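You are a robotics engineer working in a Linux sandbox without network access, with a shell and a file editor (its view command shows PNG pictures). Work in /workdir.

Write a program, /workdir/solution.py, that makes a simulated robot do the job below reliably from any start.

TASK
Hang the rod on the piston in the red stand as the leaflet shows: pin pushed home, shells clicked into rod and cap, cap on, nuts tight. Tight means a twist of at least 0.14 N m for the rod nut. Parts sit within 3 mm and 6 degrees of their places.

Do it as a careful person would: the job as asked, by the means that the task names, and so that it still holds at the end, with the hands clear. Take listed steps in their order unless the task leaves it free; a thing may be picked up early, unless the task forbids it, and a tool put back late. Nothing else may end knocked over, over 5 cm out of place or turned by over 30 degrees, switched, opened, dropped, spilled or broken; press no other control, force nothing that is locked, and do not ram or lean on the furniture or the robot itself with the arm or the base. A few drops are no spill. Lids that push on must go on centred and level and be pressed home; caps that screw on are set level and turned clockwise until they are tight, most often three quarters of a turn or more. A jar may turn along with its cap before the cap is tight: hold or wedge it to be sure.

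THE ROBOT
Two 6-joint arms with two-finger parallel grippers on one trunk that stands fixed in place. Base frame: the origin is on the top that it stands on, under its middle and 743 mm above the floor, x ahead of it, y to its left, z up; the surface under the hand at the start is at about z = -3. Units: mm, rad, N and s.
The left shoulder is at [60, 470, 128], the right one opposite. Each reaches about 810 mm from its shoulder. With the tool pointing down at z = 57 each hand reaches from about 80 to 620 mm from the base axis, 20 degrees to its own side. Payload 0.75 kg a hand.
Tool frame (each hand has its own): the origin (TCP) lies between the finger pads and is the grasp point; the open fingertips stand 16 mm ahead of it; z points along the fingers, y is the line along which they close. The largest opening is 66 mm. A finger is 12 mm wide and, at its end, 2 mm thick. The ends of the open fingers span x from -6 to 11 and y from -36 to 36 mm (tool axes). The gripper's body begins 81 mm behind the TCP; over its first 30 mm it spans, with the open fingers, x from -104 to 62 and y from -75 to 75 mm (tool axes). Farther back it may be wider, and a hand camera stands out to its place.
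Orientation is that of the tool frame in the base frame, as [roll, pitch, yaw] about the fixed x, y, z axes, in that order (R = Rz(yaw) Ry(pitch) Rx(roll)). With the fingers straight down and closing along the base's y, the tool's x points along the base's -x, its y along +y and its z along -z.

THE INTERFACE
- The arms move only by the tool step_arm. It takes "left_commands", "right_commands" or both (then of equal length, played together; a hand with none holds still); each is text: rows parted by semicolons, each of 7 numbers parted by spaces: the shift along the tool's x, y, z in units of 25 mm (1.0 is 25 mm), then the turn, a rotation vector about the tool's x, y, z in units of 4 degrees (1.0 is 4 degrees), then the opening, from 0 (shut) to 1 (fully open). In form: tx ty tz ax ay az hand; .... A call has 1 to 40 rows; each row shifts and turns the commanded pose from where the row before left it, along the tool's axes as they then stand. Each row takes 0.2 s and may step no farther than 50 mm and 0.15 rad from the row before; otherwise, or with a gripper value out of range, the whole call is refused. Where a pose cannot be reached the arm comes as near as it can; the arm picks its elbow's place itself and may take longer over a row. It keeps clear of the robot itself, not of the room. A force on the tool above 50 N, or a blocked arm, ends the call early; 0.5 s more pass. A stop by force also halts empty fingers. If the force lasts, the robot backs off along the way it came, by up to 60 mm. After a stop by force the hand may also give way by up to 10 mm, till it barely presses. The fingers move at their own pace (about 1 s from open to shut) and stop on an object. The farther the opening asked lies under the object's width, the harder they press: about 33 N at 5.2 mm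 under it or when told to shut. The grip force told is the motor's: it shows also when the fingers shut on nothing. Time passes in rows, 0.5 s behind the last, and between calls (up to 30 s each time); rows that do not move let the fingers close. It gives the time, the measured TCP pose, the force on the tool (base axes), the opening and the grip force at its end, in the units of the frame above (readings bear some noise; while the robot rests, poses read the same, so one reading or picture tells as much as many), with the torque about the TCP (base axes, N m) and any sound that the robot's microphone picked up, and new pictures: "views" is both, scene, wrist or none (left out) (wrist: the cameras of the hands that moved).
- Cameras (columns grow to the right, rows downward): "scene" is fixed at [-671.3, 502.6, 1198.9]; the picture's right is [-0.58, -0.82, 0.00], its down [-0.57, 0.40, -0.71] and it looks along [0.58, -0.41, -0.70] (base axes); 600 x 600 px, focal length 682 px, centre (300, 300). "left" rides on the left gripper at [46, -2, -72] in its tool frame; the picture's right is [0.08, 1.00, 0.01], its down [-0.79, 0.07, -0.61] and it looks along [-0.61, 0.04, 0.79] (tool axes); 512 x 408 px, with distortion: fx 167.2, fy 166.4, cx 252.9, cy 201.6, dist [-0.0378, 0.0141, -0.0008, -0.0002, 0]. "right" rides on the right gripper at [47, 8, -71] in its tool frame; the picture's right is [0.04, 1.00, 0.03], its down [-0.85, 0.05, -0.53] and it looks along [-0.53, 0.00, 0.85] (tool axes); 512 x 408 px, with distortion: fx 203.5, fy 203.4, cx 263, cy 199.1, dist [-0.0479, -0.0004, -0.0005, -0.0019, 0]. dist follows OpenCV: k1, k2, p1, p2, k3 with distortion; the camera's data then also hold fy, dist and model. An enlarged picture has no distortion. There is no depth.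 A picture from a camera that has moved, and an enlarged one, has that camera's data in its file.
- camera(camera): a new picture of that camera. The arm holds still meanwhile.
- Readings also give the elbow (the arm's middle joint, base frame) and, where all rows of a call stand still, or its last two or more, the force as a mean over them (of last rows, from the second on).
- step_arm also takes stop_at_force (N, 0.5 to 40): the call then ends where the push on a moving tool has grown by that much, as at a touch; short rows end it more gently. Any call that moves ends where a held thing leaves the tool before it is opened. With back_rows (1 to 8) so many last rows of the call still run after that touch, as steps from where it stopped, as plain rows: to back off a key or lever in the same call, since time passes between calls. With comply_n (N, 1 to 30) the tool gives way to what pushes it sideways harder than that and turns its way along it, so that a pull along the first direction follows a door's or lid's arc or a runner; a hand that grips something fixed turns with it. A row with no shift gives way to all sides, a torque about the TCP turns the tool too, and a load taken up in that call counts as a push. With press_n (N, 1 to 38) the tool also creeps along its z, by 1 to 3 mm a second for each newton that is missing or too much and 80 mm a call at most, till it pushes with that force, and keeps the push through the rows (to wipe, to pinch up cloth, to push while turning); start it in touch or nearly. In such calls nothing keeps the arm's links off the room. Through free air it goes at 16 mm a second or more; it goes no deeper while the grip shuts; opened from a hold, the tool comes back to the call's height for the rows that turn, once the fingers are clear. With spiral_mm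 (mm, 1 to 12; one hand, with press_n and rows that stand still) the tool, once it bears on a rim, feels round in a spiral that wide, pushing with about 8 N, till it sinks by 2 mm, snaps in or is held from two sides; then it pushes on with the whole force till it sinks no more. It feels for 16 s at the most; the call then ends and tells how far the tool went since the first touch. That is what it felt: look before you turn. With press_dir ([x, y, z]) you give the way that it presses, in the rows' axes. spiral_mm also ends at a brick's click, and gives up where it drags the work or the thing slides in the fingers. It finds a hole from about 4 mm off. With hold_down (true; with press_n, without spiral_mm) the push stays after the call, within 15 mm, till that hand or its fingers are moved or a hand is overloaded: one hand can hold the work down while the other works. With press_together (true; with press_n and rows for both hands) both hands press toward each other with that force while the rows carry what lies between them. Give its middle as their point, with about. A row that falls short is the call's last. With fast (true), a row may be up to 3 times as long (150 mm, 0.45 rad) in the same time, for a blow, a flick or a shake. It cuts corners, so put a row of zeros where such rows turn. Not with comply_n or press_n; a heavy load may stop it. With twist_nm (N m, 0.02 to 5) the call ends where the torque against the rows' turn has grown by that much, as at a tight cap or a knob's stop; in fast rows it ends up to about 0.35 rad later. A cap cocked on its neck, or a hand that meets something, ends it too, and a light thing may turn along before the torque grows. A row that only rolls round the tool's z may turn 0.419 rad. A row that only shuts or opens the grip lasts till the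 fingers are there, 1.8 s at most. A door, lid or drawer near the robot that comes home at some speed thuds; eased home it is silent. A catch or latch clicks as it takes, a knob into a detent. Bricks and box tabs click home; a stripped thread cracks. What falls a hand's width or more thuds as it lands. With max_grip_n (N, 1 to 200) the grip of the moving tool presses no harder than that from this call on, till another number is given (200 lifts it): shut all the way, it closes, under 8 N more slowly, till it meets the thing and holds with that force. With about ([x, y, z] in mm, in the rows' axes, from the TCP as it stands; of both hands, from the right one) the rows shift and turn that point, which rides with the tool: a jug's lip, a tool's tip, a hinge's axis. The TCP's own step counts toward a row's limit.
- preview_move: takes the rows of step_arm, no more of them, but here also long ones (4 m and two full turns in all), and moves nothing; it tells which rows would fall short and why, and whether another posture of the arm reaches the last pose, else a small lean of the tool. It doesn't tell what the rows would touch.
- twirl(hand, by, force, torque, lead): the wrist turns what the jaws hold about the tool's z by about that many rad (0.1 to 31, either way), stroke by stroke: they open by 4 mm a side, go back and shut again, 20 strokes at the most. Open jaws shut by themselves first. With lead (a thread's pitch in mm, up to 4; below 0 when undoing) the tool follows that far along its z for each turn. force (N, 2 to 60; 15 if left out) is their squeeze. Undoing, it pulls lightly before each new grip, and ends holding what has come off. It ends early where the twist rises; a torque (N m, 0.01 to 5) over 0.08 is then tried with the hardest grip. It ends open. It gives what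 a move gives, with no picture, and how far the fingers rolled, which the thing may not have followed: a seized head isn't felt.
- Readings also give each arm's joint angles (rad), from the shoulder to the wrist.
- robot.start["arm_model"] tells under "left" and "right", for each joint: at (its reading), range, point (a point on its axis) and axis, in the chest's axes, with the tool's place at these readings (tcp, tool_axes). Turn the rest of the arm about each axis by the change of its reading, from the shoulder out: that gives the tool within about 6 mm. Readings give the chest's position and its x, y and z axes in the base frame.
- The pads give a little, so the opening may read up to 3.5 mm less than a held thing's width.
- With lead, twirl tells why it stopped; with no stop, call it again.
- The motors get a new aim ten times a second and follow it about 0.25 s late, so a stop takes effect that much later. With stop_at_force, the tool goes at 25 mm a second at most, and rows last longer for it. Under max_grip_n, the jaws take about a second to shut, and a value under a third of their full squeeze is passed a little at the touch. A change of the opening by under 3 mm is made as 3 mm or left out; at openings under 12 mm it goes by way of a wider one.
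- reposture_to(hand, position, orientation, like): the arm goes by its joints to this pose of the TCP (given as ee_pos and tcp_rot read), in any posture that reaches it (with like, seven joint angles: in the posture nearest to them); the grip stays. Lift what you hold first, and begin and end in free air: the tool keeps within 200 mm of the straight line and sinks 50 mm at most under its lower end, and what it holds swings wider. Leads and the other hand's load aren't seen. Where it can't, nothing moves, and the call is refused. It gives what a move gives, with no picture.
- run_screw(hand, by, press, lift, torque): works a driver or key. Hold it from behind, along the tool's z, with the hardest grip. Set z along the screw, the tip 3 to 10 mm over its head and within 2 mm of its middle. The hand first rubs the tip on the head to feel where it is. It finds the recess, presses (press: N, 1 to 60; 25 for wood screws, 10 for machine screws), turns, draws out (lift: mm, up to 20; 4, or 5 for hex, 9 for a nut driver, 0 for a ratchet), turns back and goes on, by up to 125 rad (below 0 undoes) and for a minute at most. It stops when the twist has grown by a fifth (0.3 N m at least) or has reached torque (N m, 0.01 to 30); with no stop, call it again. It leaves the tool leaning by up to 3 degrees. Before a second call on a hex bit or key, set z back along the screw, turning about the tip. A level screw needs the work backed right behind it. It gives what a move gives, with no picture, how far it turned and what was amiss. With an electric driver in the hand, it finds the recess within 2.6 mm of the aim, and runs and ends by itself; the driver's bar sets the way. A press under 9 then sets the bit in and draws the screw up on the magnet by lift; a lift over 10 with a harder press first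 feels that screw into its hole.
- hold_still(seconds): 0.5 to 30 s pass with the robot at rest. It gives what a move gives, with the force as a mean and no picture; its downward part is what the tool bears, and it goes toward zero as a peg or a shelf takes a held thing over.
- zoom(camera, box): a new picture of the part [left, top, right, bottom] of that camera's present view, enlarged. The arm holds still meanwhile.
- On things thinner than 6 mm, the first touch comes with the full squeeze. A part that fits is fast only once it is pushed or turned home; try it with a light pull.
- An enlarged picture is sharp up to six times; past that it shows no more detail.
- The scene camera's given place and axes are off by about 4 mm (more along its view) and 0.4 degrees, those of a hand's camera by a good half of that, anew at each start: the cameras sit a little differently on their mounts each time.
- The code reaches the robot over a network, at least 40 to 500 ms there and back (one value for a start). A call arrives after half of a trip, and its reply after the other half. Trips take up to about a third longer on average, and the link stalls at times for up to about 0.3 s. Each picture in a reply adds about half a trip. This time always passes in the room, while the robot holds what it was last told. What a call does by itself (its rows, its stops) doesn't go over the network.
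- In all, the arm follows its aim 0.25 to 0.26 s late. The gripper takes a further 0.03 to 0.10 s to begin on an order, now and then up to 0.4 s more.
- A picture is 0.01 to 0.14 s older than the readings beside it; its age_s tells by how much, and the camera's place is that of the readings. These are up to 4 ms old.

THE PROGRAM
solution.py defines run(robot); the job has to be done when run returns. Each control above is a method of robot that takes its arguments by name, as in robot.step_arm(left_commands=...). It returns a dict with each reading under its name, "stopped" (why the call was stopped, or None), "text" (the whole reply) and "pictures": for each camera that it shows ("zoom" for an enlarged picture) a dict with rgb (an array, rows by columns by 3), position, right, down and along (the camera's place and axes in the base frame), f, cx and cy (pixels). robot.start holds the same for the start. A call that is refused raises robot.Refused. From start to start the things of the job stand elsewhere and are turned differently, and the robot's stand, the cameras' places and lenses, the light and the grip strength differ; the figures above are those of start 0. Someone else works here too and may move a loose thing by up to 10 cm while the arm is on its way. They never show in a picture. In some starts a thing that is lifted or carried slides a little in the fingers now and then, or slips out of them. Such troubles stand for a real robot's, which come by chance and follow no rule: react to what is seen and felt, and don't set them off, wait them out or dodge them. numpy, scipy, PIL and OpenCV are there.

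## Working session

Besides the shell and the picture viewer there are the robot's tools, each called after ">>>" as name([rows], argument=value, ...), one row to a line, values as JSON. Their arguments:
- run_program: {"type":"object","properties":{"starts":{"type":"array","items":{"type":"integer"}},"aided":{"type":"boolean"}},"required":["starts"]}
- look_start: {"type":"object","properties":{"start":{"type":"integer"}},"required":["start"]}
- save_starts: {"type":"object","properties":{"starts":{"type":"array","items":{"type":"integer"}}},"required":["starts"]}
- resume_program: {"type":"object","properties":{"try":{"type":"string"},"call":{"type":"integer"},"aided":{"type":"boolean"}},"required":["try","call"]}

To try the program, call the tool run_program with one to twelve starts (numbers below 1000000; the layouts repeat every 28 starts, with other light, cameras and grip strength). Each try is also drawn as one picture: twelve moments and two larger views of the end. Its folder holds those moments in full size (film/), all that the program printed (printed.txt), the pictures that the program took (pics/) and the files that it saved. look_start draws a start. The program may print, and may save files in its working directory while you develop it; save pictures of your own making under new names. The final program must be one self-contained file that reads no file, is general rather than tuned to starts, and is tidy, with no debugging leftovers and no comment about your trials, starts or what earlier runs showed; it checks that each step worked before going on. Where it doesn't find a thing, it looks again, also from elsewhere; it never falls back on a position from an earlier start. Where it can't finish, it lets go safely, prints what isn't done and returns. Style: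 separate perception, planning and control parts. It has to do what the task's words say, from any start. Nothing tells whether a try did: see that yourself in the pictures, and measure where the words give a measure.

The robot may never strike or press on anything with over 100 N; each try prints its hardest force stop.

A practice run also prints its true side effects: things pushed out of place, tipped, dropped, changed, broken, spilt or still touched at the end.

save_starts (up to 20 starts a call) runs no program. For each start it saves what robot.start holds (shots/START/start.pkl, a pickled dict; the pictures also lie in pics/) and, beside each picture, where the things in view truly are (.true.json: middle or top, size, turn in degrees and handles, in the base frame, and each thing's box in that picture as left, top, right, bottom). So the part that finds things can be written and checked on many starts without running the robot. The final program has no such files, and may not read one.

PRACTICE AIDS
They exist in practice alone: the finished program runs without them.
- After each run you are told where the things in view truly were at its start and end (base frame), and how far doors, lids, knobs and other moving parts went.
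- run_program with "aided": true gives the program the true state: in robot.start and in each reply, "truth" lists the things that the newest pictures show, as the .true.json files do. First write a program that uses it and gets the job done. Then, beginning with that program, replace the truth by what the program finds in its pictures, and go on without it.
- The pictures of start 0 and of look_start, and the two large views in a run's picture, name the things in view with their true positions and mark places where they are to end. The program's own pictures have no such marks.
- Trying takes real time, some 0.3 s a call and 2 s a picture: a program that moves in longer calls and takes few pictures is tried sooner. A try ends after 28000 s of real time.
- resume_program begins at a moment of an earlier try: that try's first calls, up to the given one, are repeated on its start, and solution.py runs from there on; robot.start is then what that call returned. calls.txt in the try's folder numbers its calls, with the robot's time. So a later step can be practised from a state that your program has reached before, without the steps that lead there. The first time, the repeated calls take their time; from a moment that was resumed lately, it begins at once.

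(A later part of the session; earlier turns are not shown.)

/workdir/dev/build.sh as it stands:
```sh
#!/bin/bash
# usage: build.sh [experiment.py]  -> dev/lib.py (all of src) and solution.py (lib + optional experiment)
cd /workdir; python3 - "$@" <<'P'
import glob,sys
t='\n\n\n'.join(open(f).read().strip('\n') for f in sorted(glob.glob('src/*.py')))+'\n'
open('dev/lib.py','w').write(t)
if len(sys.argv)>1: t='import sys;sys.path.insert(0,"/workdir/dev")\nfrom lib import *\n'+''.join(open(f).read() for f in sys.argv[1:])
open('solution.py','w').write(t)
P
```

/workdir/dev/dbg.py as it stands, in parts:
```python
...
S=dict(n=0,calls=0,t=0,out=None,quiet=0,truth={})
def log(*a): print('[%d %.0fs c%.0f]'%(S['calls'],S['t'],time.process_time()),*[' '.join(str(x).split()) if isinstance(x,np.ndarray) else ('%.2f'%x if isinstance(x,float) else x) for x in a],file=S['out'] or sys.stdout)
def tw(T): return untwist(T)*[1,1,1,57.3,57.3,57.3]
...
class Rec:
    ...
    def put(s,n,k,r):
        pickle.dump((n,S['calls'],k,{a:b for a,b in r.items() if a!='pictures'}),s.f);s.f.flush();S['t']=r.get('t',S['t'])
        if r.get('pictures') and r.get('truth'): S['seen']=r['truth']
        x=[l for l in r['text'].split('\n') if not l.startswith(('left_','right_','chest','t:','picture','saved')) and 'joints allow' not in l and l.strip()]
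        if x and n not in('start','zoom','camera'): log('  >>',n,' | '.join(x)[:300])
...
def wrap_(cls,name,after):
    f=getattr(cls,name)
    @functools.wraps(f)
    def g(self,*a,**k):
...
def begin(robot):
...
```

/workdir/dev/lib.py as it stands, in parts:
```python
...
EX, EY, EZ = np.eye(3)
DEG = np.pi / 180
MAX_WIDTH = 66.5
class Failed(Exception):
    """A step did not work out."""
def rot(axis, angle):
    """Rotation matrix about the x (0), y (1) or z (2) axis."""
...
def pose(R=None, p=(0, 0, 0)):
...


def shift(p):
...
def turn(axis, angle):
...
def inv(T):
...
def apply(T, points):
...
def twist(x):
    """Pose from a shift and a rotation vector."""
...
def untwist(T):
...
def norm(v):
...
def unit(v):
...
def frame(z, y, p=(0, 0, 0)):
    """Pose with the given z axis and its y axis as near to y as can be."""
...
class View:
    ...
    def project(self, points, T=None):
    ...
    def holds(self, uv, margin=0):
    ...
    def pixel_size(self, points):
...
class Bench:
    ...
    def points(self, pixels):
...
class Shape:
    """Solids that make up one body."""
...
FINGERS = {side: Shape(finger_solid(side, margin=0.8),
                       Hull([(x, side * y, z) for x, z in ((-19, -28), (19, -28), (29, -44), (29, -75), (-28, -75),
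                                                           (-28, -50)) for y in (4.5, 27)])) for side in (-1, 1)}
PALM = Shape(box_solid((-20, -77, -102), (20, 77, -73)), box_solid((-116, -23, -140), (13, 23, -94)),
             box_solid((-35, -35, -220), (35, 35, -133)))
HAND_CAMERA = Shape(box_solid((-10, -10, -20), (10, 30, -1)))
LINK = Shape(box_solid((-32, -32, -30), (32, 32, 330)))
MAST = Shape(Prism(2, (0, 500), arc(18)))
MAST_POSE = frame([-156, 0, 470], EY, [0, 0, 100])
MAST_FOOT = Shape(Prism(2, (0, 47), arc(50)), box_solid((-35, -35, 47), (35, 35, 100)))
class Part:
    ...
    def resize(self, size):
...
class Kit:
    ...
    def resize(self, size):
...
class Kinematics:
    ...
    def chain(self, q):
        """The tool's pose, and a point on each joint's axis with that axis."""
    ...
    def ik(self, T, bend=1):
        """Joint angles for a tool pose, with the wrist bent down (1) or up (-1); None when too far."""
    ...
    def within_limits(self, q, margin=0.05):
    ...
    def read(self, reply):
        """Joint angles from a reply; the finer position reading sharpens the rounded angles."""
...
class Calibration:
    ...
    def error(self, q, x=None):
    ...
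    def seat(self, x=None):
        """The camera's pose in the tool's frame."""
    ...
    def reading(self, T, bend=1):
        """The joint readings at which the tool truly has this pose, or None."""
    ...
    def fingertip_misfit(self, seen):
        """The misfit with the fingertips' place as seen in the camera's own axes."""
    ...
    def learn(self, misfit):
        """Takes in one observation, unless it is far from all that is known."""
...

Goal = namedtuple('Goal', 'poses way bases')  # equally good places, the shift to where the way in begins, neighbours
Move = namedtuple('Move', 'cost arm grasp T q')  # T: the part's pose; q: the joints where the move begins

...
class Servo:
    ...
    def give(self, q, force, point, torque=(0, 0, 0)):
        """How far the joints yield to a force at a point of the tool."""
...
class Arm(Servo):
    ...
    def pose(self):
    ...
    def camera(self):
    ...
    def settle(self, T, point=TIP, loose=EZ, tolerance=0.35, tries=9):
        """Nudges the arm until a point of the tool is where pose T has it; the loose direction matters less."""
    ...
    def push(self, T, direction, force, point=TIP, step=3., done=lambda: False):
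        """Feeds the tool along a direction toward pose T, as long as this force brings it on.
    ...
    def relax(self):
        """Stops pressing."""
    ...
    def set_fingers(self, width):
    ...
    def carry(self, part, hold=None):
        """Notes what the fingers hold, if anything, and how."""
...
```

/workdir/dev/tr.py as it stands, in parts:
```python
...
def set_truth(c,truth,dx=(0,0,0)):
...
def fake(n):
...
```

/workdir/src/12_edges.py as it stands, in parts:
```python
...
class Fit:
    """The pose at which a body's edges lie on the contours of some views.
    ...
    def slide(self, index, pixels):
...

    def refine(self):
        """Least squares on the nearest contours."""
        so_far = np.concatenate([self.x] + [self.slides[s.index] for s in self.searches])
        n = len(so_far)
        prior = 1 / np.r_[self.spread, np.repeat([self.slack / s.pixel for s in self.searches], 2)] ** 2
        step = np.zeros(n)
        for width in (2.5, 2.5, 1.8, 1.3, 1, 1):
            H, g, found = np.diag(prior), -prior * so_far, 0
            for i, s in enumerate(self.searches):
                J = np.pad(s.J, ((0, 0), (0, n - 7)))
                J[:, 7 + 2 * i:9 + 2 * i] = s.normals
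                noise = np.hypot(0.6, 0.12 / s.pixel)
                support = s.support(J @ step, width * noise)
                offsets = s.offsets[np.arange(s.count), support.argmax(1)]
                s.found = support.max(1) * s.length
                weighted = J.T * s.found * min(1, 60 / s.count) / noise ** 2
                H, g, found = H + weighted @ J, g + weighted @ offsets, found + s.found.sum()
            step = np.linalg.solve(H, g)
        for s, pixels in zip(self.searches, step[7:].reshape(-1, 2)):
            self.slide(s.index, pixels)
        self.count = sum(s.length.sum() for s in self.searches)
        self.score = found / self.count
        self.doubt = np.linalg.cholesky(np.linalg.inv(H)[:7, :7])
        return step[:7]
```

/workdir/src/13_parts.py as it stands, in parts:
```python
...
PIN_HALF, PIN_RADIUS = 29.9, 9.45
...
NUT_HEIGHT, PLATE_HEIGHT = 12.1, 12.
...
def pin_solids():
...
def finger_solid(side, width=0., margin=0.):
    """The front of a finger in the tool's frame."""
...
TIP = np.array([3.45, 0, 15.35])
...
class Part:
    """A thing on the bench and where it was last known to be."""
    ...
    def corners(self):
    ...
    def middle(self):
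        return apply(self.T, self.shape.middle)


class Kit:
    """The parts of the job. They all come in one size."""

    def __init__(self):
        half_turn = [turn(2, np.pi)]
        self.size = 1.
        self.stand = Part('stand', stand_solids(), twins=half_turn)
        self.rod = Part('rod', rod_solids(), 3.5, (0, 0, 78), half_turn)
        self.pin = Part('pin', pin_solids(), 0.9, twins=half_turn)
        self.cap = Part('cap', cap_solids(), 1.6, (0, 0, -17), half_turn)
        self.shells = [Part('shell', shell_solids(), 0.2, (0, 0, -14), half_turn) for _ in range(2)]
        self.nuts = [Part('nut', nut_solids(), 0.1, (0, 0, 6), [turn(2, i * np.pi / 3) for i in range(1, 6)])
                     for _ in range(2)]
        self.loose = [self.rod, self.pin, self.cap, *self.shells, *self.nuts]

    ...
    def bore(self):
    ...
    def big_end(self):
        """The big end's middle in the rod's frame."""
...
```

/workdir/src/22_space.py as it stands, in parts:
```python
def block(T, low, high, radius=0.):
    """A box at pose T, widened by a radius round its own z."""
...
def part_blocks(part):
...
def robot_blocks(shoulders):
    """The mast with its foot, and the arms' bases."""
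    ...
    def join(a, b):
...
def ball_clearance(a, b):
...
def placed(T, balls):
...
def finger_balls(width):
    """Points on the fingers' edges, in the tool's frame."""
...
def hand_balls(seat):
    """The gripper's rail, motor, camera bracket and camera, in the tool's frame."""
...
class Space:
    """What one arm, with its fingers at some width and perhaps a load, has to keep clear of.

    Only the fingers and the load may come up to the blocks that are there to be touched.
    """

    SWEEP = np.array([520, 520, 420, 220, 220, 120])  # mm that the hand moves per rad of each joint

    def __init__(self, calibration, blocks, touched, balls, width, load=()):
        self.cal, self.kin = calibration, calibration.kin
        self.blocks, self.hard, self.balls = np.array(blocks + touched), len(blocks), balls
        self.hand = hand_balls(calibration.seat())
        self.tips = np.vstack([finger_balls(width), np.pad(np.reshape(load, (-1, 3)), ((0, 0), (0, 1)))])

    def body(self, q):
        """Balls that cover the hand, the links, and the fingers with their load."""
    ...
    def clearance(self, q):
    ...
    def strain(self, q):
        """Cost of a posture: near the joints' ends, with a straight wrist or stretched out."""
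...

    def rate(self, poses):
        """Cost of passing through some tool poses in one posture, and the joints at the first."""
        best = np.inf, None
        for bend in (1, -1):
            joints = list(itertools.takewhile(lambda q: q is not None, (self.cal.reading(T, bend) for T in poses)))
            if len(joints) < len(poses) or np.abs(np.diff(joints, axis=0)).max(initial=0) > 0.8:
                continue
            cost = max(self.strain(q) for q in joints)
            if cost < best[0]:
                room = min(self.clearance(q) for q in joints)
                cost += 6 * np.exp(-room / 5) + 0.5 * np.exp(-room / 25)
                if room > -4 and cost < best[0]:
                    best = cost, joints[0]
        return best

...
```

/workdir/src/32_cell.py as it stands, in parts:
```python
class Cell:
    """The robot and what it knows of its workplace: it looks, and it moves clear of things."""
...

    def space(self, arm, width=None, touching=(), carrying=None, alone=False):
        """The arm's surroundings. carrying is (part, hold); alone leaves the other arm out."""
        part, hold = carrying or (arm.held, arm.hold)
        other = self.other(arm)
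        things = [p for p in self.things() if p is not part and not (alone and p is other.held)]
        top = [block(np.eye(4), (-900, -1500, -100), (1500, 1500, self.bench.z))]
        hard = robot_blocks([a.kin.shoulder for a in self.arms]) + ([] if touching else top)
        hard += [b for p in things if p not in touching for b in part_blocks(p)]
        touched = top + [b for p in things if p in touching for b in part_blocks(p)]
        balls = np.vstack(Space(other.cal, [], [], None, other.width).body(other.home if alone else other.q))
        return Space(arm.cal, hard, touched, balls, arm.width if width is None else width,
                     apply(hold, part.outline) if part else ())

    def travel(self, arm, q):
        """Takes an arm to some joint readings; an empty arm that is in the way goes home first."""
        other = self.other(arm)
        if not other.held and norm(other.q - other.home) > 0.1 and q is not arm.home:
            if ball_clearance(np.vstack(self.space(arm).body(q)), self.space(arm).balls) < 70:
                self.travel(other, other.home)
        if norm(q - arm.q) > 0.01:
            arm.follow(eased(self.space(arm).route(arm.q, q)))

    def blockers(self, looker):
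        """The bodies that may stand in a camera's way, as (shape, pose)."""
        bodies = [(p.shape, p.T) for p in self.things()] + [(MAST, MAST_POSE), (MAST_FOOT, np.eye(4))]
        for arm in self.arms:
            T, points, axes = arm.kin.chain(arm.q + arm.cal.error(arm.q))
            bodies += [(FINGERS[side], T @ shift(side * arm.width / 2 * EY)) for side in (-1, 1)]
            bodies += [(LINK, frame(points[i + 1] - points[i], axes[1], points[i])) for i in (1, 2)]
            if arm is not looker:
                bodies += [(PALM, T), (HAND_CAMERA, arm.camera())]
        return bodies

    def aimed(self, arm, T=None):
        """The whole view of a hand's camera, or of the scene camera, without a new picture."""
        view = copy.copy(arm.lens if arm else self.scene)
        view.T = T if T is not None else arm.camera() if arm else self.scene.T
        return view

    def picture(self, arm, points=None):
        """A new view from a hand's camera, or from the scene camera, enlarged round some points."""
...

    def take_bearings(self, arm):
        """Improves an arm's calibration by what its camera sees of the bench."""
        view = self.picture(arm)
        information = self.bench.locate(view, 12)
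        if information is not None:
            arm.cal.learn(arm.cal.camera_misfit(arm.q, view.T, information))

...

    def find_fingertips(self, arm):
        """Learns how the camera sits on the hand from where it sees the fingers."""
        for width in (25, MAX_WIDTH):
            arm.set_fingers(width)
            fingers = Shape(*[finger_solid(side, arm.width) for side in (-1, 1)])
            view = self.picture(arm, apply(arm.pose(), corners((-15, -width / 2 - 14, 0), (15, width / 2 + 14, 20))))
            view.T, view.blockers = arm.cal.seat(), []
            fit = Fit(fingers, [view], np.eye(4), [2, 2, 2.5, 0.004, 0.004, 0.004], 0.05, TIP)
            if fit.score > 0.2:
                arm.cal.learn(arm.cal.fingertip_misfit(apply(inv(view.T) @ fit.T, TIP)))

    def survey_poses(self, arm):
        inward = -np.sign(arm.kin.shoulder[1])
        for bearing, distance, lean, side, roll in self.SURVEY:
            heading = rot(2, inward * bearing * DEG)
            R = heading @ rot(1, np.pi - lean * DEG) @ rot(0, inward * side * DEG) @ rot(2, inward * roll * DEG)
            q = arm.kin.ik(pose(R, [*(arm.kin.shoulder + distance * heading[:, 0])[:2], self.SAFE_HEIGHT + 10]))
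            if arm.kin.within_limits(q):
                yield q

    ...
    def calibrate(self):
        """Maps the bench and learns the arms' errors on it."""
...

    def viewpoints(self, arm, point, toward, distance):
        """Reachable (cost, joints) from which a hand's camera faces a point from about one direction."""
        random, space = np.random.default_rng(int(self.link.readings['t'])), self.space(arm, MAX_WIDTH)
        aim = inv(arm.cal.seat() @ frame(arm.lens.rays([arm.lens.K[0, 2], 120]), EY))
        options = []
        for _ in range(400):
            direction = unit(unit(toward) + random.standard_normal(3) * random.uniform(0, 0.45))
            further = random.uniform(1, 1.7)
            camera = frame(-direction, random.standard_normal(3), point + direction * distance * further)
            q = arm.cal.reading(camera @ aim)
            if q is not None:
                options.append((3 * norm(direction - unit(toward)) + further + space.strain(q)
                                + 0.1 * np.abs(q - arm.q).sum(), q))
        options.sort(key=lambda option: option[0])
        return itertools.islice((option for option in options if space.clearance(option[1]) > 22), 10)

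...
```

```bash
cd /workdir
cat > src/23_grasps.py <<'E'
Grasp = namedtuple('Grasp', 'T width cost')  # the tool's pose in the part's frame


def pinches(part, point, approach, closing, width, cost=0.):
    """The grasps that put the fingertips at a point of a part of size 1, or at its likes."""
    return [Grasp(twin @ frame(approach, side * closing, np.array(point) * part.size) @ shift(-TIP),
                  width * part.size, cost) for side in (1, -1) for twin in part.twins]


def leaning(axis, degrees):
    """Straight down, but turned about an axis."""
    return rot(axis, degrees * DEG) @ -EZ


def fitting_grasps(part):
    """Grasps with which a part can be put in its place."""
    if part.name == 'rod':
        groups = [pinches(part, (0, 0, 94), leaning(0, lean), EX, 20.8, lean / 40) for lean in (0, 15, 30)]
    elif part.name == 'pin':
        groups = [pinches(part, 4 * leaning(1, -lean) - 9 * EX, leaning(1, -lean), EY, 2 * PIN_RADIUS, lean / 60)
                  for lean in (0, 10, 20, 30)]
    elif part.name == 'shell':
        groups = [pinches(part, 22.2 * leaning(0, lean), leaning(0, lean), EX, 19, lean / 10) for lean in (0, 15, 30)]
    elif part.name == 'cap':
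        groups = [pinches(part, -24 * EZ, -leaning(0, lean), EX, 20.9, lean / 30) for lean in (0, 20)]
    else:
        top = frame(-EZ, EX, (NUT_HEIGHT * part.size - 6 + TIP[2]) * EZ)
        groups = [[Grasp(twin @ top, 13 * part.size, 0.) for twin in part.twins]]
    return sum(groups, [])


def lifting_grasps(part):
    """Further grasps, good for passing a part to the other hand or for putting it down anew."""
    groups = []
    if part.name == 'rod':
        groups = [pinches(part, (-3, 0, 72), leaning(1, 90 + lean), EY, 25.7, abs(lean) / 30) for lean in (0, 20, -15)]
    elif part.name == 'pin':
        groups = [pinches(part, 4 * leaning(1, lean) + 9 * EX, leaning(1, lean), EY, 2 * PIN_RADIUS) for lean in (15, 30)]
    elif part.name == 'cap':
        groups = [pinches(part, (0, 27, -17), leaning(0, lean), EX, 20.7, abs(lean) / 60) for lean in (0, -20, -40, 20)]
    return sum(groups, [])


def backed(T, distance):
    """A tool pose drawn back along the fingers."""
    return T @ shift(-distance * EZ)
E
cat > src/24_planner.py <<'E'
Goal = namedtuple('Goal', 'poses way bases')  # equally good places, the shift to where the way in begins, neighbours
Move = namedtuple('Move', 'cost arm grasp T q')  # T: the part's pose; q: the joints where the move begins


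def cheapest(moves, count=1):
    return sorted((move for move in moves if move.q is not None), key=lambda move: move.cost)[:count]


def total(moves):
    return sum(move.cost for move in moves) if moves else np.inf


class Planner:
    """Chooses hands and grasps. A plan is a list of moves; it is empty when there is no way."""

    STANDOFF = 60  # mm from which a hand comes straight at a part
    GAP = 6  # mm between each open finger and the part

    def __init__(self, cell):
        self.cell = cell
        self.random = np.random.default_rng(2)

    def takes(self, arm, part, grasps):
        """The ways to pick a part up, best first."""
        space, moves = self.cell.space(arm, [part], alone=True), []
        for grasp in grasps:
            T = part.T @ grasp.T
            if T[2, 2] < -0.5:
                poses = [backed(T, distance) for distance in (self.STANDOFF, 15, 0)]
                cost, q = space.gripping(grasp.width + 2 * self.GAP).rate(poses)
                moves.append(Move(cost + grasp.cost, arm, grasp, part.T, q))
        return cheapest(moves, None)

    def puts(self, arm, part, grasps, goal):
        """For each grasp the best way to bring a part to its goal, best first."""
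        space, moves = self.cell.space(arm, [part, *goal.bases], alone=True), []
        for grasp in grasps:
            loaded = space.gripping(grasp.width + self.GAP, apply(inv(grasp.T), part.outline))
            options = []
            for T in goal.poses:
                tool = T @ grasp.T
                if tool[2, 2] < 0:
                    cost, q = loaded.rate([shift(goal.way) @ tool, shift(goal.way / 2) @ tool, tool, backed(tool, 25)])
                    options.append(Move(cost + grasp.cost, arm, grasp, T, q))
            moves += cheapest(options)
        return cheapest(moves, None)

    def direct(self, part, grasps, goal):
        """The best (take, put) for one hand alone."""
        return min(([take, put] for arm in self.cell.arms for take in self.takes(arm, part, grasps)
                    for put in self.puts(arm, part, [take.grasp], goal)), key=total, default=[])

    def passed(self, part, goal):
        """The best (take, give, receive, put) with a pass from hand to hand."""
        pairs = []
        for giver, taker in itertools.permutations(self.cell.arms):
            takes = self.takes(giver, part, lifting_grasps(part))
            puts = self.puts(taker, part, fitting_grasps(part), goal) if takes else []
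            for take, put in itertools.product(takes, puts):
                room = self.room_between(take, put)
                if room > 4:
                    pairs.append((take.cost + put.cost + 6 * np.exp(-room / 5), take, put))
        pairs.sort(key=lambda pair: pair[0])
        meetings = ((take, self.meeting(part, take, put), put) for _, take, put in pairs[:40])
        return min(itertools.islice(([take, *meeting, put] for take, meeting, put in meetings if meeting), 8),
                   key=total, default=[])

    def room_between(self, *moves):
        """Clearance between two hands on one part."""
        return ball_clearance(*[placed(m.grasp.T, np.vstack([hand_balls(m.arm.cal.seat()),
                                                             finger_balls(m.grasp.width + self.GAP)])) for m in moves])

    def meeting(self, part, give, receive):
        """Where two hands with their grasps on a part can best meet: (give, receive)."""
        spaces = [self.cell.space(m.arm, alone=True, without=part).gripping(
            m.grasp.width + 2 * self.GAP, apply(inv(m.grasp.T), part.outline)) for m in (give, receive)]
        directions = [m.grasp.T[:3, 2] for m in (give, receive)]
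        options = []
        for _ in range(300):
            place = self.random.uniform((120, -200, 110), (450, 200, 330))
            wanted = [unit(unit(place - m.arm.kin.shoulder) - 0.8 * EZ + 0.5 * self.random.standard_normal(3))
                      for m in (give, receive)]
            spin = self.random.standard_normal(3)
            T = pose(Rotation.align_vectors([*wanted, spin], [*directions, EX], [1, 1, 0.05])[0].as_matrix(), place)
            T = T @ shift(-part.shape.middle)
            options.append((sum(s.least_strain(T @ m.grasp.T) for s, m in zip(spaces, (give, receive)))
                            + place[2] / 200, T))
        for cost, T in sorted(options, key=lambda option: option[0])[:40]:
            rated = [s.rate([backed(T @ m.grasp.T, d) for d in order])
                     for s, m, order in zip(spaces, (give, receive), ((0, self.STANDOFF), (self.STANDOFF, 0)))]
            if all(q is not None and s.clearance(q) > 25 for s, (_, q) in zip(spaces, rated)):
                links = [s.body(q)[1] for s, (_, q) in zip(spaces, rated)]
                if ball_clearance(*links) > 60:
                    return [m._replace(cost=cost / 2, T=T, q=q) for m, (_, q) in zip((give, receive), rated)]
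        return []
E
python3 - <<'E'
p='src/22_space.py';t=open(p).read()
t=t.replace('''    def __init__(self, calibration, blocks, touched, balls, width, load=()):
        self.cal, self.kin = calibration, calibration.kin
        self.blocks, self.hard, self.balls = np.array(blocks + touched), len(blocks), balls
        self.hand = hand_balls(calibration.seat())
        self.tips = np.vstack([finger_balls(width), np.pad(np.reshape(load, (-1, 3)), ((0, 0), (0, 1)))])
''','''    def __init__(self, calibration, blocks, touched, balls):
        self.cal, self.kin = calibration, calibration.kin
        self.blocks, self.hard, self.balls = np.array(blocks + touched), len(blocks), balls
        self.hand, self.tips = hand_balls(calibration.seat()), finger_balls(MAX_WIDTH)

    def gripping(self, width, load=()):
        """This space for fingers at some width, with the points of a load in the tool's frame."""
        space = copy.copy(self)
        space.tips = np.vstack([finger_balls(width), np.pad(np.reshape(load, (-1, 3)), ((0, 0), (0, 1)))])
        return space
''')
t=t.replace('''    """What one arm, with its fingers at some width and perhaps a load, has to keep clear of.
''','''    """What one arm has to keep clear of.
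''')
t=t.replace('''    def rate(self, poses):''','''    def least_strain(self, T):
        postures = (self.kin.ik(T, bend) for bend in (1, -1))
        return min((self.strain(q) for q in postures if self.kin.within_limits(q)), default=np.inf)

    def rate(self, poses):''')
open(p,'w').write(t)
p='src/32_cell.py';t=open(p).read()
a=t.index('    def space(');b=t.index('    def travel(')
t=t[:a]+'''    def space(self, arm, touching=(), alone=False, without=None):
        """The arm's surroundings; alone takes the other arm to be at home."""
        other = self.other(arm)
        things = [p for p in self.things() if p not in (arm.held, without)]
        top = [block(np.eye(4), (-900, -1500, -100), (1500, 1500, self.bench.z))]
        hard = robot_blocks([a.kin.shoulder for a in self.arms]) + ([] if touching else top)
        hard += [b for p in things if p not in touching for b in part_blocks(p)]
        touched = top + [b for p in things if p in touching for b in part_blocks(p)]
        balls = Space(other.cal, [], [], None).gripping(other.width).body(other.home if alone else other.q)
        load = apply(arm.hold, arm.held.outline) if arm.held else ()
        return Space(arm.cal, hard, touched, np.vstack(balls)).gripping(arm.width, load)

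'''+t[b:]
t=t.replace("self.space(arm, MAX_WIDTH)","self.space(arm).gripping(MAX_WIDTH)")
a=t.index('    def find_fingertips(');b=t.index('    def survey_poses(')
t=t[:a]+'''    def find_fingertips(self, arm):
        """Learns how the camera sits on the hand from where it sees the fingers."""
        sights = []
        for width in (25, 45, MAX_WIDTH):
            arm.set_fingers(width)
            view = self.picture(arm, apply(arm.pose(), corners((-15, -width / 2 - 14, 0), (15, width / 2 + 14, 20))))
            view.T, view.blockers = arm.cal.seat(), []
            sights.append((Shape(*[finger_solid(side, arm.width) for side in (-1, 1)]), [view]))
        tip = TIP
        for doubt in (2.5, 0.7):
            fits = [Fit(*sight, shift(tip - TIP), [doubt] * 3 + [0.004] * 3, 0.05, TIP) for sight in sights]
            tip = np.median([apply(fit.T, TIP) for fit in fits], axis=0)
        if np.median([fit.score for fit in fits]) > 0.2:
            arm.cal.learn(arm.cal.fingertip_misfit(apply(inv(arm.cal.seat()), tip)))

'''+t[b:]
t=t.replace('''    def take_bearings(''','''    def pictures(self, points, arms):
        """Enlarged views of some points from these hands' cameras and from the scene camera."""
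        middle = points.mean(0)
        return [self.picture(arm, points + 8 * unit(points - middle)) for arm in (*filter(None, arms), None)
                if arm is arms[0] or self.aimed(arm).holds(self.aimed(arm).project(middle))]

    def take_bearings(''')
open(p,'w').write(t)
p='src/12_edges.py';t=open(p).read()
t=t.replace('''    def refine(self):''','''    def seen_by(self, index):
        """The body's pose if one of the views was right all along."""
        view = self.views[index]
        return shift(view.T[:3, :2] @ self.slides[index] * view.pixel_size(apply(self.T, self.pivot))) @ self.T

    def refine(self):''')
open(p,'w').write(t)
p='src/13_parts.py';t=open(p).read()
t=t.replace('''        return apply(self.T, self.shape.middle)
''','''        return apply(self.T, self.shape.middle)

    def lying_spread(self, length, angle):
        """The doubt in its pose, along its own axes, when it can only have slid over the bench."""
        upright = np.abs(self.T[2, :3]) > 0.7
        return np.r_[np.where(upright, 0.5, length), np.where(upright, angle, 0.02)]
''')
t=t.replace("self.pin = Part('pin', pin_solids(), 0.9, twins=half_turn)","self.pin = Part('pin', pin_solids(), 0.9, twins=[turn(2, i * np.pi) @ turn(0, i // 2 * np.pi / 2)\n                                                         for i in range(1, 8)])")
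open(p,'w').write(t)
E
cat > src/33_handling.py <<'E'
class Handler:
    """Picks parts up, passes them from hand to hand and lets them go."""

    def __init__(self, cell):
        self.cell, self.planner = cell, Planner(cell)

    def sight(self, arm, part, spread, helper=None):
        """Measures a part's pose as this hand sees it."""
        fit = Fit(part.shape, self.cell.pictures(part.corners(), [arm, helper]), part.T, spread, 0.6)
        if fit.score < 0.2:
            raise Failed(f'the {part.name} is not where it was')
        return fit.seen_by(0)

    def close_on(self, arm, part, T, grasp):
        """Shuts the fingers on a part at pose T."""
        arm.slide(backed(T @ grasp.T, 4), 6)
        arm.settle(backed(T @ grasp.T, 3), tolerance=0.7)
        arm.push(T @ grasp.T, (T @ grasp.T)[:3, 2], 2.)
        arm.set_fingers(0)
        if not -4.5 < arm.width - grasp.width < 2:
            raise Failed(f'the fingers did not close on the {part.name}')
        off = untwist(shift(-TIP) @ inv(arm.pose()) @ T @ grasp.T @ shift(TIP)) * [1, 0, 1, 0, 1, 0]
        return shift(TIP) @ twist(off) @ shift(-TIP) @ inv(grasp.T)

    def pick(self, part, move):
        arm, grasp = move.arm, move.grasp
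        self.cell.travel(arm, move.q)
        arm.set_fingers(grasp.width + 2 * Planner.GAP)
        self.cell.take_bearings(arm)
        part.T = self.sight(arm, part, part.lying_spread(3, 0.06))
        arm.slide(backed(part.T @ grasp.T, 32))
        part.T = self.sight(arm, part, part.lying_spread(1, 0.02))
        arm.carry(part, self.close_on(arm, part, part.T, grasp))
        arm.slide(shift(45 * EZ) @ arm.pose(), 6)

    def hand_over(self, part, give, receive):
        giver, taker = give.arm, receive.arm
        self.cell.travel(giver, give.q)
        taker.set_fingers(receive.grasp.width + 2 * Planner.GAP)
        self.cell.travel(taker, receive.q)
        for arm in (giver, taker):
            self.cell.take_bearings(arm)
        T = self.sight(taker, part, np.repeat([3, 0.06], 3), giver)
        giver.carry(part, inv(giver.pose()) @ T)
        taker.slide(backed(T @ receive.grasp.T, 25))
        T = self.sight(taker, part, np.repeat([1, 0.02], 3), giver)
        taker.carry(part, self.close_on(taker, part, T, receive.grasp))
        self.let_go(giver, Planner.STANDOFF)

    def let_go(self, arm, distance=35):
        """Opens the fingers a little and draws them back."""
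        arm.held.T = arm.pose() @ arm.hold
        arm.carry(None)
        arm.relax()
        arm.set_fingers(arm.width + 2 * Planner.GAP)
        arm.slide(backed(arm.pose(), distance), 6)

    def fetch(self, part, goal):
        """Gets a part into a hand that can put it in its place. Returns the move that does so."""
        plan = self.planner.direct(part, fitting_grasps(part), goal) or self.planner.passed(part, goal)
        if not plan:
            raise Failed(f'no hand can bring the {part.name} to its place')
        self.pick(part, plan[0])
        if len(plan) > 2:
            self.hand_over(part, *plan[1:3])
        return plan[-1]
E
cat > dev/t8.py <<'E'
from dbg import *
from tr import *
for n in map(int,sys.argv[1:] or range(28)):
    if n==6: continue
    t0=time.time();c=fake(n);P=Planner(c);kit=c.kit;k=kit.size;o=[]
    def rep(part,goal):
        if part.T is None: o.append('?');return
        p=P.direct(part,fitting_grasps(part),goal) or P.passed(part,goal)
        o.append(part.name+' '+'+'.join('%s%.1f'%(m.arm.hand[0],m.cost) for m in p)+(str(apply(p[1].T,part.shape.middle).astype(int)) if len(p)>2 else ''))
        return p
    rep(kit.rod,Goal([kit.bore()@w for w in kit.rod.twins],EZ*90*k,[kit.stand]));kit.rod.T=kit.bore()
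    r=rep(kit.pin,Goal([kit.bore()@shift(-EX*34*k)@turn(0,a*DEG)@w for a in range(0,360,15) for w in kit.pin.twins[:2]],-kit.bore()[:3,0]*30*k,[kit.stand,kit.rod]));kit.pin.T=kit.bore()
    if r: o.append(str(np.round((inv(kit.bore())@r[-1].T@r[-1].grasp.T)[:3,2],2)))
    B=kit.rod.T@kit.big_end()
    rep(kit.cap,Goal([B@turn(0,np.pi)@w for w in kit.cap.twins],EZ*42*k,[kit.rod]))
    print(n,' | '.join(o),'%.0fs'%(time.time()-t0))
E
dev/build.sh; cd dev; OMP_NUM_THREADS=1 python3 t8.py
```

```text
0 rod l0.9+l0.5+r0.5+r0.1[ 347 -155  111] | pin l0.4+l1.1 | [ 0.17 -0.85 -0.49] | cap r0.1+r0.6+l0.6+l0.3[ 392 -192  124] 3s
1 rod r0.2+r0.5+l0.5+l0.5[325 -29 128] | pin r0.3+r1.1 | [ 0.17 -0.85 -0.49] | cap  2s
2 rod l0.1+l0.4+r0.4+r0.0[ 353 -191  122] | pin l1.5+l1.3 | [ 0.   -0.87 -0.5 ] | cap r1.0+r0.5+l0.5+l0.1[400  38 118] 3s
3 rod l0.1+l0.4+r0.4+r0.4[130 125 112] | pin l0.4+l1.0 | [ 0.17 -0.85 -0.49] | cap r0.6+r0.5+l0.5+l0.1[342  54 124] 3s
4 rod l0.2+l0.4+r0.4+r0.0[ 353 -191  122] | pin l0.4+l1.1 | [ 0.17 -0.85 -0.49] | cap l0.1+l0.6+r0.6+r0.2[ 327 -132  134] 4s
5 rod l0.1+l0.5+r0.5+r0.2[ 343 -163  147] | pin l0.5+l1.1 | [ 0.17 -0.85 -0.49] | cap r0.1+r0.6+l0.6+l0.4[279  87 125] 3s
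7 rod l0.1+l0.4+r0.4+r0.5[295 195 132] | pin l0.9+l1.0 | [ 0.17 -0.85 -0.49] | cap r0.1+r0.6+l0.6+l0.1[ 392 -192  124] 3s
8 rod l0.1+l0.4+r0.4+r0.4[134 144 111] | pin l0.5+l1.0 | [ 0.17 -0.85 -0.49] | cap r0.1+r0.6+l0.6+l0.1[279  87 125] 3s
9 rod l0.2+l0.4+r0.4+r0.0[ 353 -191  122] | pin  | cap l0.1+l0.5+r0.5+r0.1[ 384 -157  113] 7s
10 rod l0.1+l0.5+r0.5+r0.4[ 211 -151  130] | pin l2.4+l1.2 | [ 0.17 -0.85 -0.49] | cap r0.2+r0.7+l0.7+l0.1[257  42 139] 11s
11 rod l0.1+l0.4+r0.4+r0.0[ 353 -191  122] | pin l0.2+l0.5+r0.5+r1.1[ 435 -137  111] | [ 0.5   0.61 -0.61] | cap r0.1+r0.6+l0.6+l0.8[ 197 -120  121] 9s
12 rod l0.2+l0.4+r0.4+r0.4[134 144 111] | pin l0.6+l1.0 | [ 0.17 -0.85 -0.49] | cap r0.1+r0.7+l0.7+l0.4[342 -44 140] 8s
13 rod l0.1+l0.5+r0.5+r0.4[ 211 -151  130] | pin l4.0+l1.0 | [ 0.17 -0.85 -0.49] | cap r0.6+r0.5+l0.5+l0.1[ 392 -192  124] 3s
14 rod l0.1+l0.4+r0.4+r0.0[ 353 -191  122] | pin l0.5+l7.4 | [ 0.34  0.24 -0.91] | cap r0.1+r0.6+l0.6+l0.7[302 -18 115] 3s
15 rod l0.2+l0.4+r0.4+r0.0[323 -44 111] | pin l0.1+l3.5 | [ 0.   -0.87 -0.5 ] | cap r0.2+r0.6+l0.6+l0.7[193 163 116] 3s
16 rod l0.2+l0.4+r0.4+r0.4[ 353 -191  122] | pin l0.4+l1.0 | [ 0.17 -0.85 -0.49] | cap r0.2+r0.6+l0.6+l0.7[282  39 140] 6s
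17 rod l0.1+l0.4+r0.4+r0.0[323 -44 111] | pin l0.2+l3.2 | [ 0.   -0.87 -0.5 ] | cap r0.2+r0.6+l0.6+l0.7[340  13 146] 3s
18 rod l0.2+l0.4+r0.4+r0.4[134 144 111] | pin l1.4+l1.1 | [ 0.17 -0.85 -0.49] | cap r0.1+r0.6+l0.6+l0.1[282  39 140] 3s
19 rod l0.3+l0.4+r0.4+r0.1[ 353 -191  122] | pin l0.4+l1.1 | [ 0.17 -0.85 -0.49] | cap r0.7+r0.5+l0.5+l0.2[342  54 124] 3s
20 rod l0.1+l0.5+r0.5+r0.5[ 295 -114  128] | pin l0.6+l1.1 | [ 0.17 -0.85 -0.49] | cap r0.1+r0.6+l0.6+l0.7[287  63 113] 4s
21 rod l0.2+l0.4+r0.4+r0.0[ 353 -191  122] | pin l0.3+l1.3 | [ 0.17 -0.85 -0.49] | cap r0.2+r0.6+l0.6+l0.1[287  63 113] 4s
22 rod l0.1+l0.4+r0.4+r0.1[ 353 -191  122] | pin l0.4+l1.0 | [ 0.17 -0.85 -0.49] | cap r0.2+r0.6+l0.6+l0.7[346 -23 127] 3s
23 rod l0.2+l0.4+r0.4+r0.0[ 353 -191  122] | pin l0.2+l1.4 | [ 0.   -0.87 -0.5 ] | cap l0.7+l0.7+r0.7+r0.1[255  52 128] 5s
24 rod l0.2+l0.4+r0.4+r0.4[134 144 111] | pin l0.7+l1.2 | [ 0.5  -0.61 -0.61] | cap r0.1+r0.6+l0.6+l0.1[282  39 140] 3s
25 rod l1.2+l0.5+r0.5+r0.0[402  -1 112] | pin l0.4+l1.2 | [ 0.17 -0.85 -0.49] | cap r0.1+r0.6+l0.6+l0.5[ 392 -192  124] 3s
26 rod l0.1+l0.4+r0.4+r0.4[134 144 111] | pin l0.5+l0.9 | [ 0.17 -0.85 -0.49] | cap r0.1+r0.6+l0.6+l0.1[279  87 125] 3s
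27 rod l0.2+l0.4+r0.4+r0.4[377 120 125] | pin l0.6+l1.6 | [ 0.17 -0.85 -0.49] | cap r0.0+r0.6+l0.6+l0.3[425 -85 127] 3s
```

```bash
cd /workdir && python3 - <<'E'
p='src/32_cell.py';t=open(p).read()
a=t.index('    def viewpoints(')
t=t[:a]+'''    def viewpoints(self, arm, point, distance, elevation, space):
        """Reachable (cost, joints) from which a hand's camera faces a point, best across the scene camera's view."""
        random = np.random.default_rng(int(self.link.readings['t']))
        aim = inv(arm.cal.seat() @ frame(arm.cal.seat()[2, :3] - 0.17 * arm.cal.seat()[0, :3], EY))
        across = unit(np.cross(EZ, self.scene.T[:3, 3] - point))
        options = []
        for _ in range(900):
            higher, further = random.normal(0, 0.25), random.uniform(1, 1.8)
            direction = rot(2, random.uniform(-np.pi, np.pi)) @ rot(1, -elevation - higher)[:, 0]
            T = frame(-direction, random.standard_normal(3), point + direction * distance * further) @ aim
            options.append((2 * abs(higher) + 1.5 * further - 1.5 * abs(direction @ across) + space.least_strain(T), T))
        for cost, T in sorted(options, key=lambda option: option[0])[:120]:
            q = space.rate([T])[1]
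            if q is not None and space.clearance(q) > 22:
                yield cost + 0.05 * np.abs(q - arm.q).sum(), q

    def face(self, arm, parts, point, distance=150, elevation=0.6, avoid=()):
        """Brings a hand's camera to where it sees some parts well, and tells whether it could.

        It keeps out of the way of the other hand, which is going to take the poses to avoid.
        """
        other, space = self.other(arm), self.space(arm).gripping(MAX_WIDTH)
        for q in (other.cal.reading(T, np.sign(other.q[4])) for T in avoid):
            space.balls = space.balls if q is None else np.vstack([space.balls, *self.space(other).body(q)])
        options = []
        for cost, q in itertools.islice(self.viewpoints(arm, point, distance, elevation, space), 12):
            view = self.aimed(arm, arm.cal.tool(q) @ arm.cal.seat())
            view.blockers = self.blockers(arm, q, MAX_WIDTH)
            for part in parts:
                seen = apply(part.T, part.shape.seen(view, part.T, 2000)[0])
                cost -= 3 / len(parts) * np.log(1 + np.sum(norm(seen - point) < distance / 3))
            options.append((cost, q))
        if options:
            self.travel(arm, min(options, key=lambda option: option[0])[1])
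            arm.set_fingers(MAX_WIDTH)
            self.take_bearings(arm)
        return bool(options)
'''
a=t.index('    def blockers(');b=t.index('    def aimed(')
t=t[:a]+'''    def blockers(self, looker, *posture):
        """The bodies that may stand in a camera's way, as (shape, pose); posture is the looker's joints and width."""
        bodies = [(p.shape, p.T) for p in self.things()] + [(MAST, MAST_POSE), (MAST_FOOT, np.eye(4))]
        for arm in self.arms:
            q, width = posture if posture and arm is looker else (arm.q, arm.width)
            T, points, axes = arm.kin.chain(q + arm.cal.error(q))
            bodies += [(FINGERS[side], T @ shift(side * width / 2 * EY)) for side in (-1, 1)]
            bodies += [(LINK, frame(points[i + 1] - points[i], axes[1], points[i])) for i in (1, 2)]
            if arm is not looker:
                bodies += [(PALM, T), (HAND_CAMERA, arm.camera())]
        return bodies

'''+t[b:]
open(p,'w').write(t)
E
cat > src/34_job.py <<'E'
class Job:
    """The leaflet's steps."""

    def __init__(self, cell):
        self.cell, self.kit, self.hands = cell, cell.kit, Handler(cell)

    def measure_stand(self):
        """Finds the stand's exact pose and the kit's size from three sides."""
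        cell, stand, views = self.cell, self.kit.stand, []
        for arm in cell.arms:
            if cell.face(arm, [stand], stand.middle(), 220, 0.8):
                views += cell.pictures(stand.corners(), [arm])[:1 if views else 2]
        for doubt in (3, 0.5):
            fit = Fit(stand.shape, views, stand.T, doubt * np.array([1, 1, 0.5, 0.001, 0.001, 0.01, 0.005]), 0.5)
            if fit.score < 0.2:
                raise Failed('the stand cannot be made out')
            stand.T = fit.T @ shift(stand.shape.middle * (1 - fit.size))
            self.kit.resize(self.kit.size * fit.size)

    def present(self, part, goal, point):
        """Brings a part to where its way in begins, with the other hand looking on at a point."""
        move = self.hands.fetch(part, goal)
        self.cell.travel(move.arm, move.q)
        self.cell.take_bearings(move.arm)
        helper = self.cell.other(move.arm)
        self.cell.face(helper, [part, goal.bases[0]], point, avoid=[move.T @ move.grasp.T])
        return move.arm, move.T

    def align(self, arm, base, points, doubt, play=(0.1, 0.1, 0.1, 0.001, 0.001, 0.001)):
        """Measures, in views of some points, how the held part stands to the base that it goes into."""
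        part = arm.held
        views = self.cell.pictures(points, [arm, self.cell.other(arm)])
        ground = Fit(base.shape, views, base.T, play, 1., pivot=(0, 0, 0))
        held = Fit(part.shape, ground.views, part.T, np.repeat([doubt, doubt / 40], 3), 0.15, apply(inv(arm.hold), TIP))
        if min(ground.score, held.score) < 0.2:
            raise Failed(f'the {part.name} cannot be seen at the {base.name}')
        base.T = ground.T
        arm.carry(part, inv(arm.pose()) @ held.T)

    def hover(self, arm, T, nose, direction):
        """Moves the held part to pose T, most exactly at its nose."""
        arm.slide(T @ inv(arm.hold), 5)
        arm.settle(T @ inv(arm.hold), apply(arm.hold, nose), direction)

    def feed(self, arm, T, nose, direction, force):
        """Pushes the held part toward pose T. Returns how many mm are missing."""
        return arm.push(T @ inv(arm.hold), direction, force, apply(arm.hold, nose))

    def hang_rod(self):
        kit, k = self.kit, self.kit.size
        rod, bore, nose = kit.rod, kit.bore(), np.zeros(3)
        goal = Goal([bore @ twin for twin in rod.twins], 95 * k * EZ, [kit.stand])
        arm, T = self.present(rod, goal, apply(bore, 50 * EZ))
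        self.align(arm, kit.stand, apply(bore, corners((-40, -60, 0), (40, 60, 230))), 2)
        self.hover(arm, shift(84 * k * EZ) @ T, nose, -EZ)
        self.feed(arm, shift(35 * k * EZ) @ T, nose, -EZ, 4)
        self.align(arm, kit.stand, apply(bore, corners((-35, -40, 0), (35, 40, 160))), 1)
        self.hover(arm, shift(33 * k * EZ) @ T, nose, -EZ)
        missing = self.feed(arm, shift(-2 * EZ) @ T, nose, -EZ, 8)
        self.align(arm, kit.stand, apply(bore, corners((-35, -40, -10), (35, 40, 150))), 1)
        self.hands.let_go(arm, 90)
        Fit(rod.shape, self.cell.pictures(rod.corners(), self.cell.arms), rod.T, np.repeat([1, 0.03], 3), 0.5, nose)
E
cat >> dev/dbg.py <<'E'
def resume(robot):
    """loads the checkpoint that was saved at this moment of an earlier try"""
    for f in sorted(glob.glob('/workdir/runs/*/ck_*.key'),reverse=True):
        t,p=pickle.load(open(f,'rb'))
        if abs(t-robot.start['t'])<3 and norm(p-np.r_[robot.start['left_ee_pos'],robot.start['right_ee_pos']])<3:
            obj,S['calls'],S['t'],S['n']=pickle.load(open(f[:-3]+'pkl','rb'));c=S['cell']=getattr(obj,'cell',obj)
            log('resumed',f,t-robot.start['t']);c.link.robot=robot;c.link.readings={**c.link.readings,**robot.start};return obj,f.split('ck_')[-1][:-4]
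    raise RuntimeError('no checkpoint')
_save=save
def save(obj,name):
    r=S['cell'].link.readings;pickle.dump((r['t'],np.r_[r['left_ee_pos'],r['right_ee_pos']]),open('ck_%s.key'%name,'wb'));_save(obj,name)
def truth(*names):
    for t in S.get('seen',[]):
        if t['name'].split()[-1] in names: log('   TRUTH',t['name'],t['centre'],t['yaw'],t['tilt'],t['foot_top_z'])
E
cat > dev/e5.py <<'E'
from dbg import *
import tr
STEPS=['cal','stand','hang_rod']
def run(robot):
    robot=begin(robot);done=-1
    if robot.start['t']>0:
        c,name=resume(robot);done=STEPS.index(name);c=getattr(c,'cell',c)
    else: c=S['cell']=Cell(robot)
    j=Job(c)
    wrap_(Job,'align',lambda j,r,n,a,b,*x,**k:(log('align',a.held.name,'in',b.name,tw(inv(b.T)@a.pose()@a.hold),'w',a.width),truth(a.held.name)))
    try:
        for s in STEPS[done+1:]:
            if s=='cal':
                c.calibrate();log('z',c.bench.z,len(c.bench.views));c.truth=S['all']
            elif s=='stand':
                tr.set_truth(c,c.truth,[3,0,0]);T=c.kit.stand.T;j.measure_stand();log('stand',tw(inv(T)@c.kit.stand.T),c.kit.size)
            else: getattr(j,s)();truth('rod','pin','shell','cap','nut','piston')
            save(j,s)
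    except Exception: log(traceback.format_exc())
E
python3 - <<'E'
p='dev/dbg.py';t=open(p).read()
t=t.replace("if r.get('pictures') and r.get('truth'): S['seen']=r['truth']","if r.get('pictures') and r.get('truth'): S['seen']=r['truth'];A=S.setdefault('all',[]);A+=[t for t in r['truth'] if not any(t['name']==o['name'] and norm(np.subtract(t['centre'],o['centre']))<5 for o in A)]")
open(p,'w').write(t)
E
dev/build.sh dev/e5.py
```

```text
(no output)
```

>>> run_program(starts=[4,10,15], aided=true)

```text
start 4: the program ran to its end; ended at 301 s after 113 calls; force stops 0; side effects: none; picture: runs/014_start4/film.png
truly, at the start (base frame, mm): studded rod middle [174.0, 174.0, 10.0], turned 167.0 degrees; wrist pin middle [183.0, 309.0, 21.0], turned -92.0 degrees; rod cap middle [302.0, 42.0, 15.0], turned -147.0 degrees; bearing shell middle [180.0, -243.0, 11.0], turned 28.0 degrees; bearing shell middle [172.0, -330.0, 11.0], turned -123.0 degrees; rod nut middle [347.0, -216.0, 5.0], turned 68.0 degrees; rod nut middle [244.0, -318.0, 5.0], turned 40.0 degrees; bare piston middle [181.0, -12.0, 38.0], turned 178.0 degrees; leaflet middle [495.0, 219.0, 133.0], turned -91.0 degrees
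truly, at the end (base frame, mm): studded rod middle [181.0, -11.0, 112.0], turned -3.0 degrees; wrist pin middle [183.0, 309.0, 21.0], turned -92.0 degrees; rod cap middle [302.0, 42.0, 15.0], turned -147.0 degrees; bearing shell middle [180.0, -243.0, 11.0], turned 28.0 degrees; bearing shell middle [172.0, -330.0, 11.0], turned -123.0 degrees; rod nut middle [347.0, -216.0, 5.0], turned 68.0 degrees; rod nut middle [244.0, -318.0, 5.0], turned 40.0 degrees; bare piston middle [181.0, -12.0, 38.0], turned 177.0 degrees; leaflet middle [495.0, 219.0, 133.0], turned -91.0 degrees

start 10: the program ran to its end; ended at 319 s after 159 calls; force stops 0; side effects: none; picture: runs/014_start10/film.png
truly, at the start (base frame, mm): studded rod middle [47.0, 214.0, 6.0], turned -172.0 degrees; wrist pin middle [115.0, 341.0, 17.0], turned -84.0 degrees; rod cap middle [399.0, -263.0, 10.0], turned 169.0 degrees; bearing shell middle [296.0, -94.0, 6.0], turned 97.0 degrees; bearing shell middle [305.0, -28.0, 6.0], turned 140.0 degrees; rod nut middle [262.0, -267.0, 1.0], turned 164.0 degrees; rod nut middle [188.0, -123.0, 1.0], turned -65.0 degrees; leaflet middle [358.0, 322.0, 133.0], turned -100.0 degrees; bare piston middle [158.0, 24.0, 33.0], turned -174.0 degrees
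truly, at the end (base frame, mm): studded rod middle [159.0, 24.0, 106.0], turned 6.0 degrees; wrist pin middle [115.0, 341.0, 17.0], turned -84.0 degrees; rod cap middle [399.0, -263.0, 10.0], turned 169.0 degrees; bearing shell middle [296.0, -94.0, 6.0], turned 97.0 degrees; bearing shell middle [305.0, -28.0, 6.0], turned 140.0 degrees; rod nut middle [262.0, -267.0, 1.0], turned 164.0 degrees; rod nut middle [188.0, -123.0, 1.0], turned -65.0 degrees; bare piston middle [158.0, 24.0, 33.0], turned -174.0 degrees; leaflet middle [358.0, 322.0, 133.0], turned -100.0 degrees

start 15: the program ran to its end; ended at 312 s after 166 calls; force stops 0; side effects: none; picture: runs/014_start15/film.png
truly, at the start (base frame, mm): studded rod middle [182.0, 152.0, 10.0], turned -175.0 degrees; wrist pin middle [153.0, 292.0, 21.0], turned -92.0 degrees; rod cap middle [228.0, -123.0, 15.0], turned 83.0 degrees; bearing shell middle [295.0, -262.0, 10.0], turned -163.0 degrees; bearing shell middle [178.0, -241.0, 10.0], turned 135.0 degrees; rod nut middle [56.0, -311.0, 5.0], turned -26.0 degrees; rod nut middle [244.0, -60.0, 5.0], turned 42.0 degrees; leaflet middle [463.0, 177.0, 139.0], turned -83.0 degrees; bare piston middle [151.0, -28.0, 38.0], turned 178.0 degrees
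truly, at the end (base frame, mm): studded rod middle [151.0, -28.0, 113.0], turned -2.0 degrees; wrist pin middle [153.0, 292.0, 21.0], turned -92.0 degrees; rod cap middle [228.0, -123.0, 15.0], turned 83.0 degrees; bearing shell middle [295.0, -262.0, 10.0], turned -163.0 degrees; bearing shell middle [178.0, -241.0, 10.0], turned 135.0 degrees; rod nut middle [56.0, -311.0, 5.0], turned -26.0 degrees; rod nut middle [244.0, -60.0, 5.0], turned 42.0 degrees; bare piston middle [151.0, -28.0, 38.0], turned 178.0 degrees; leaflet middle [463.0, 177.0, 139.0], turned -83.0 degrees
```

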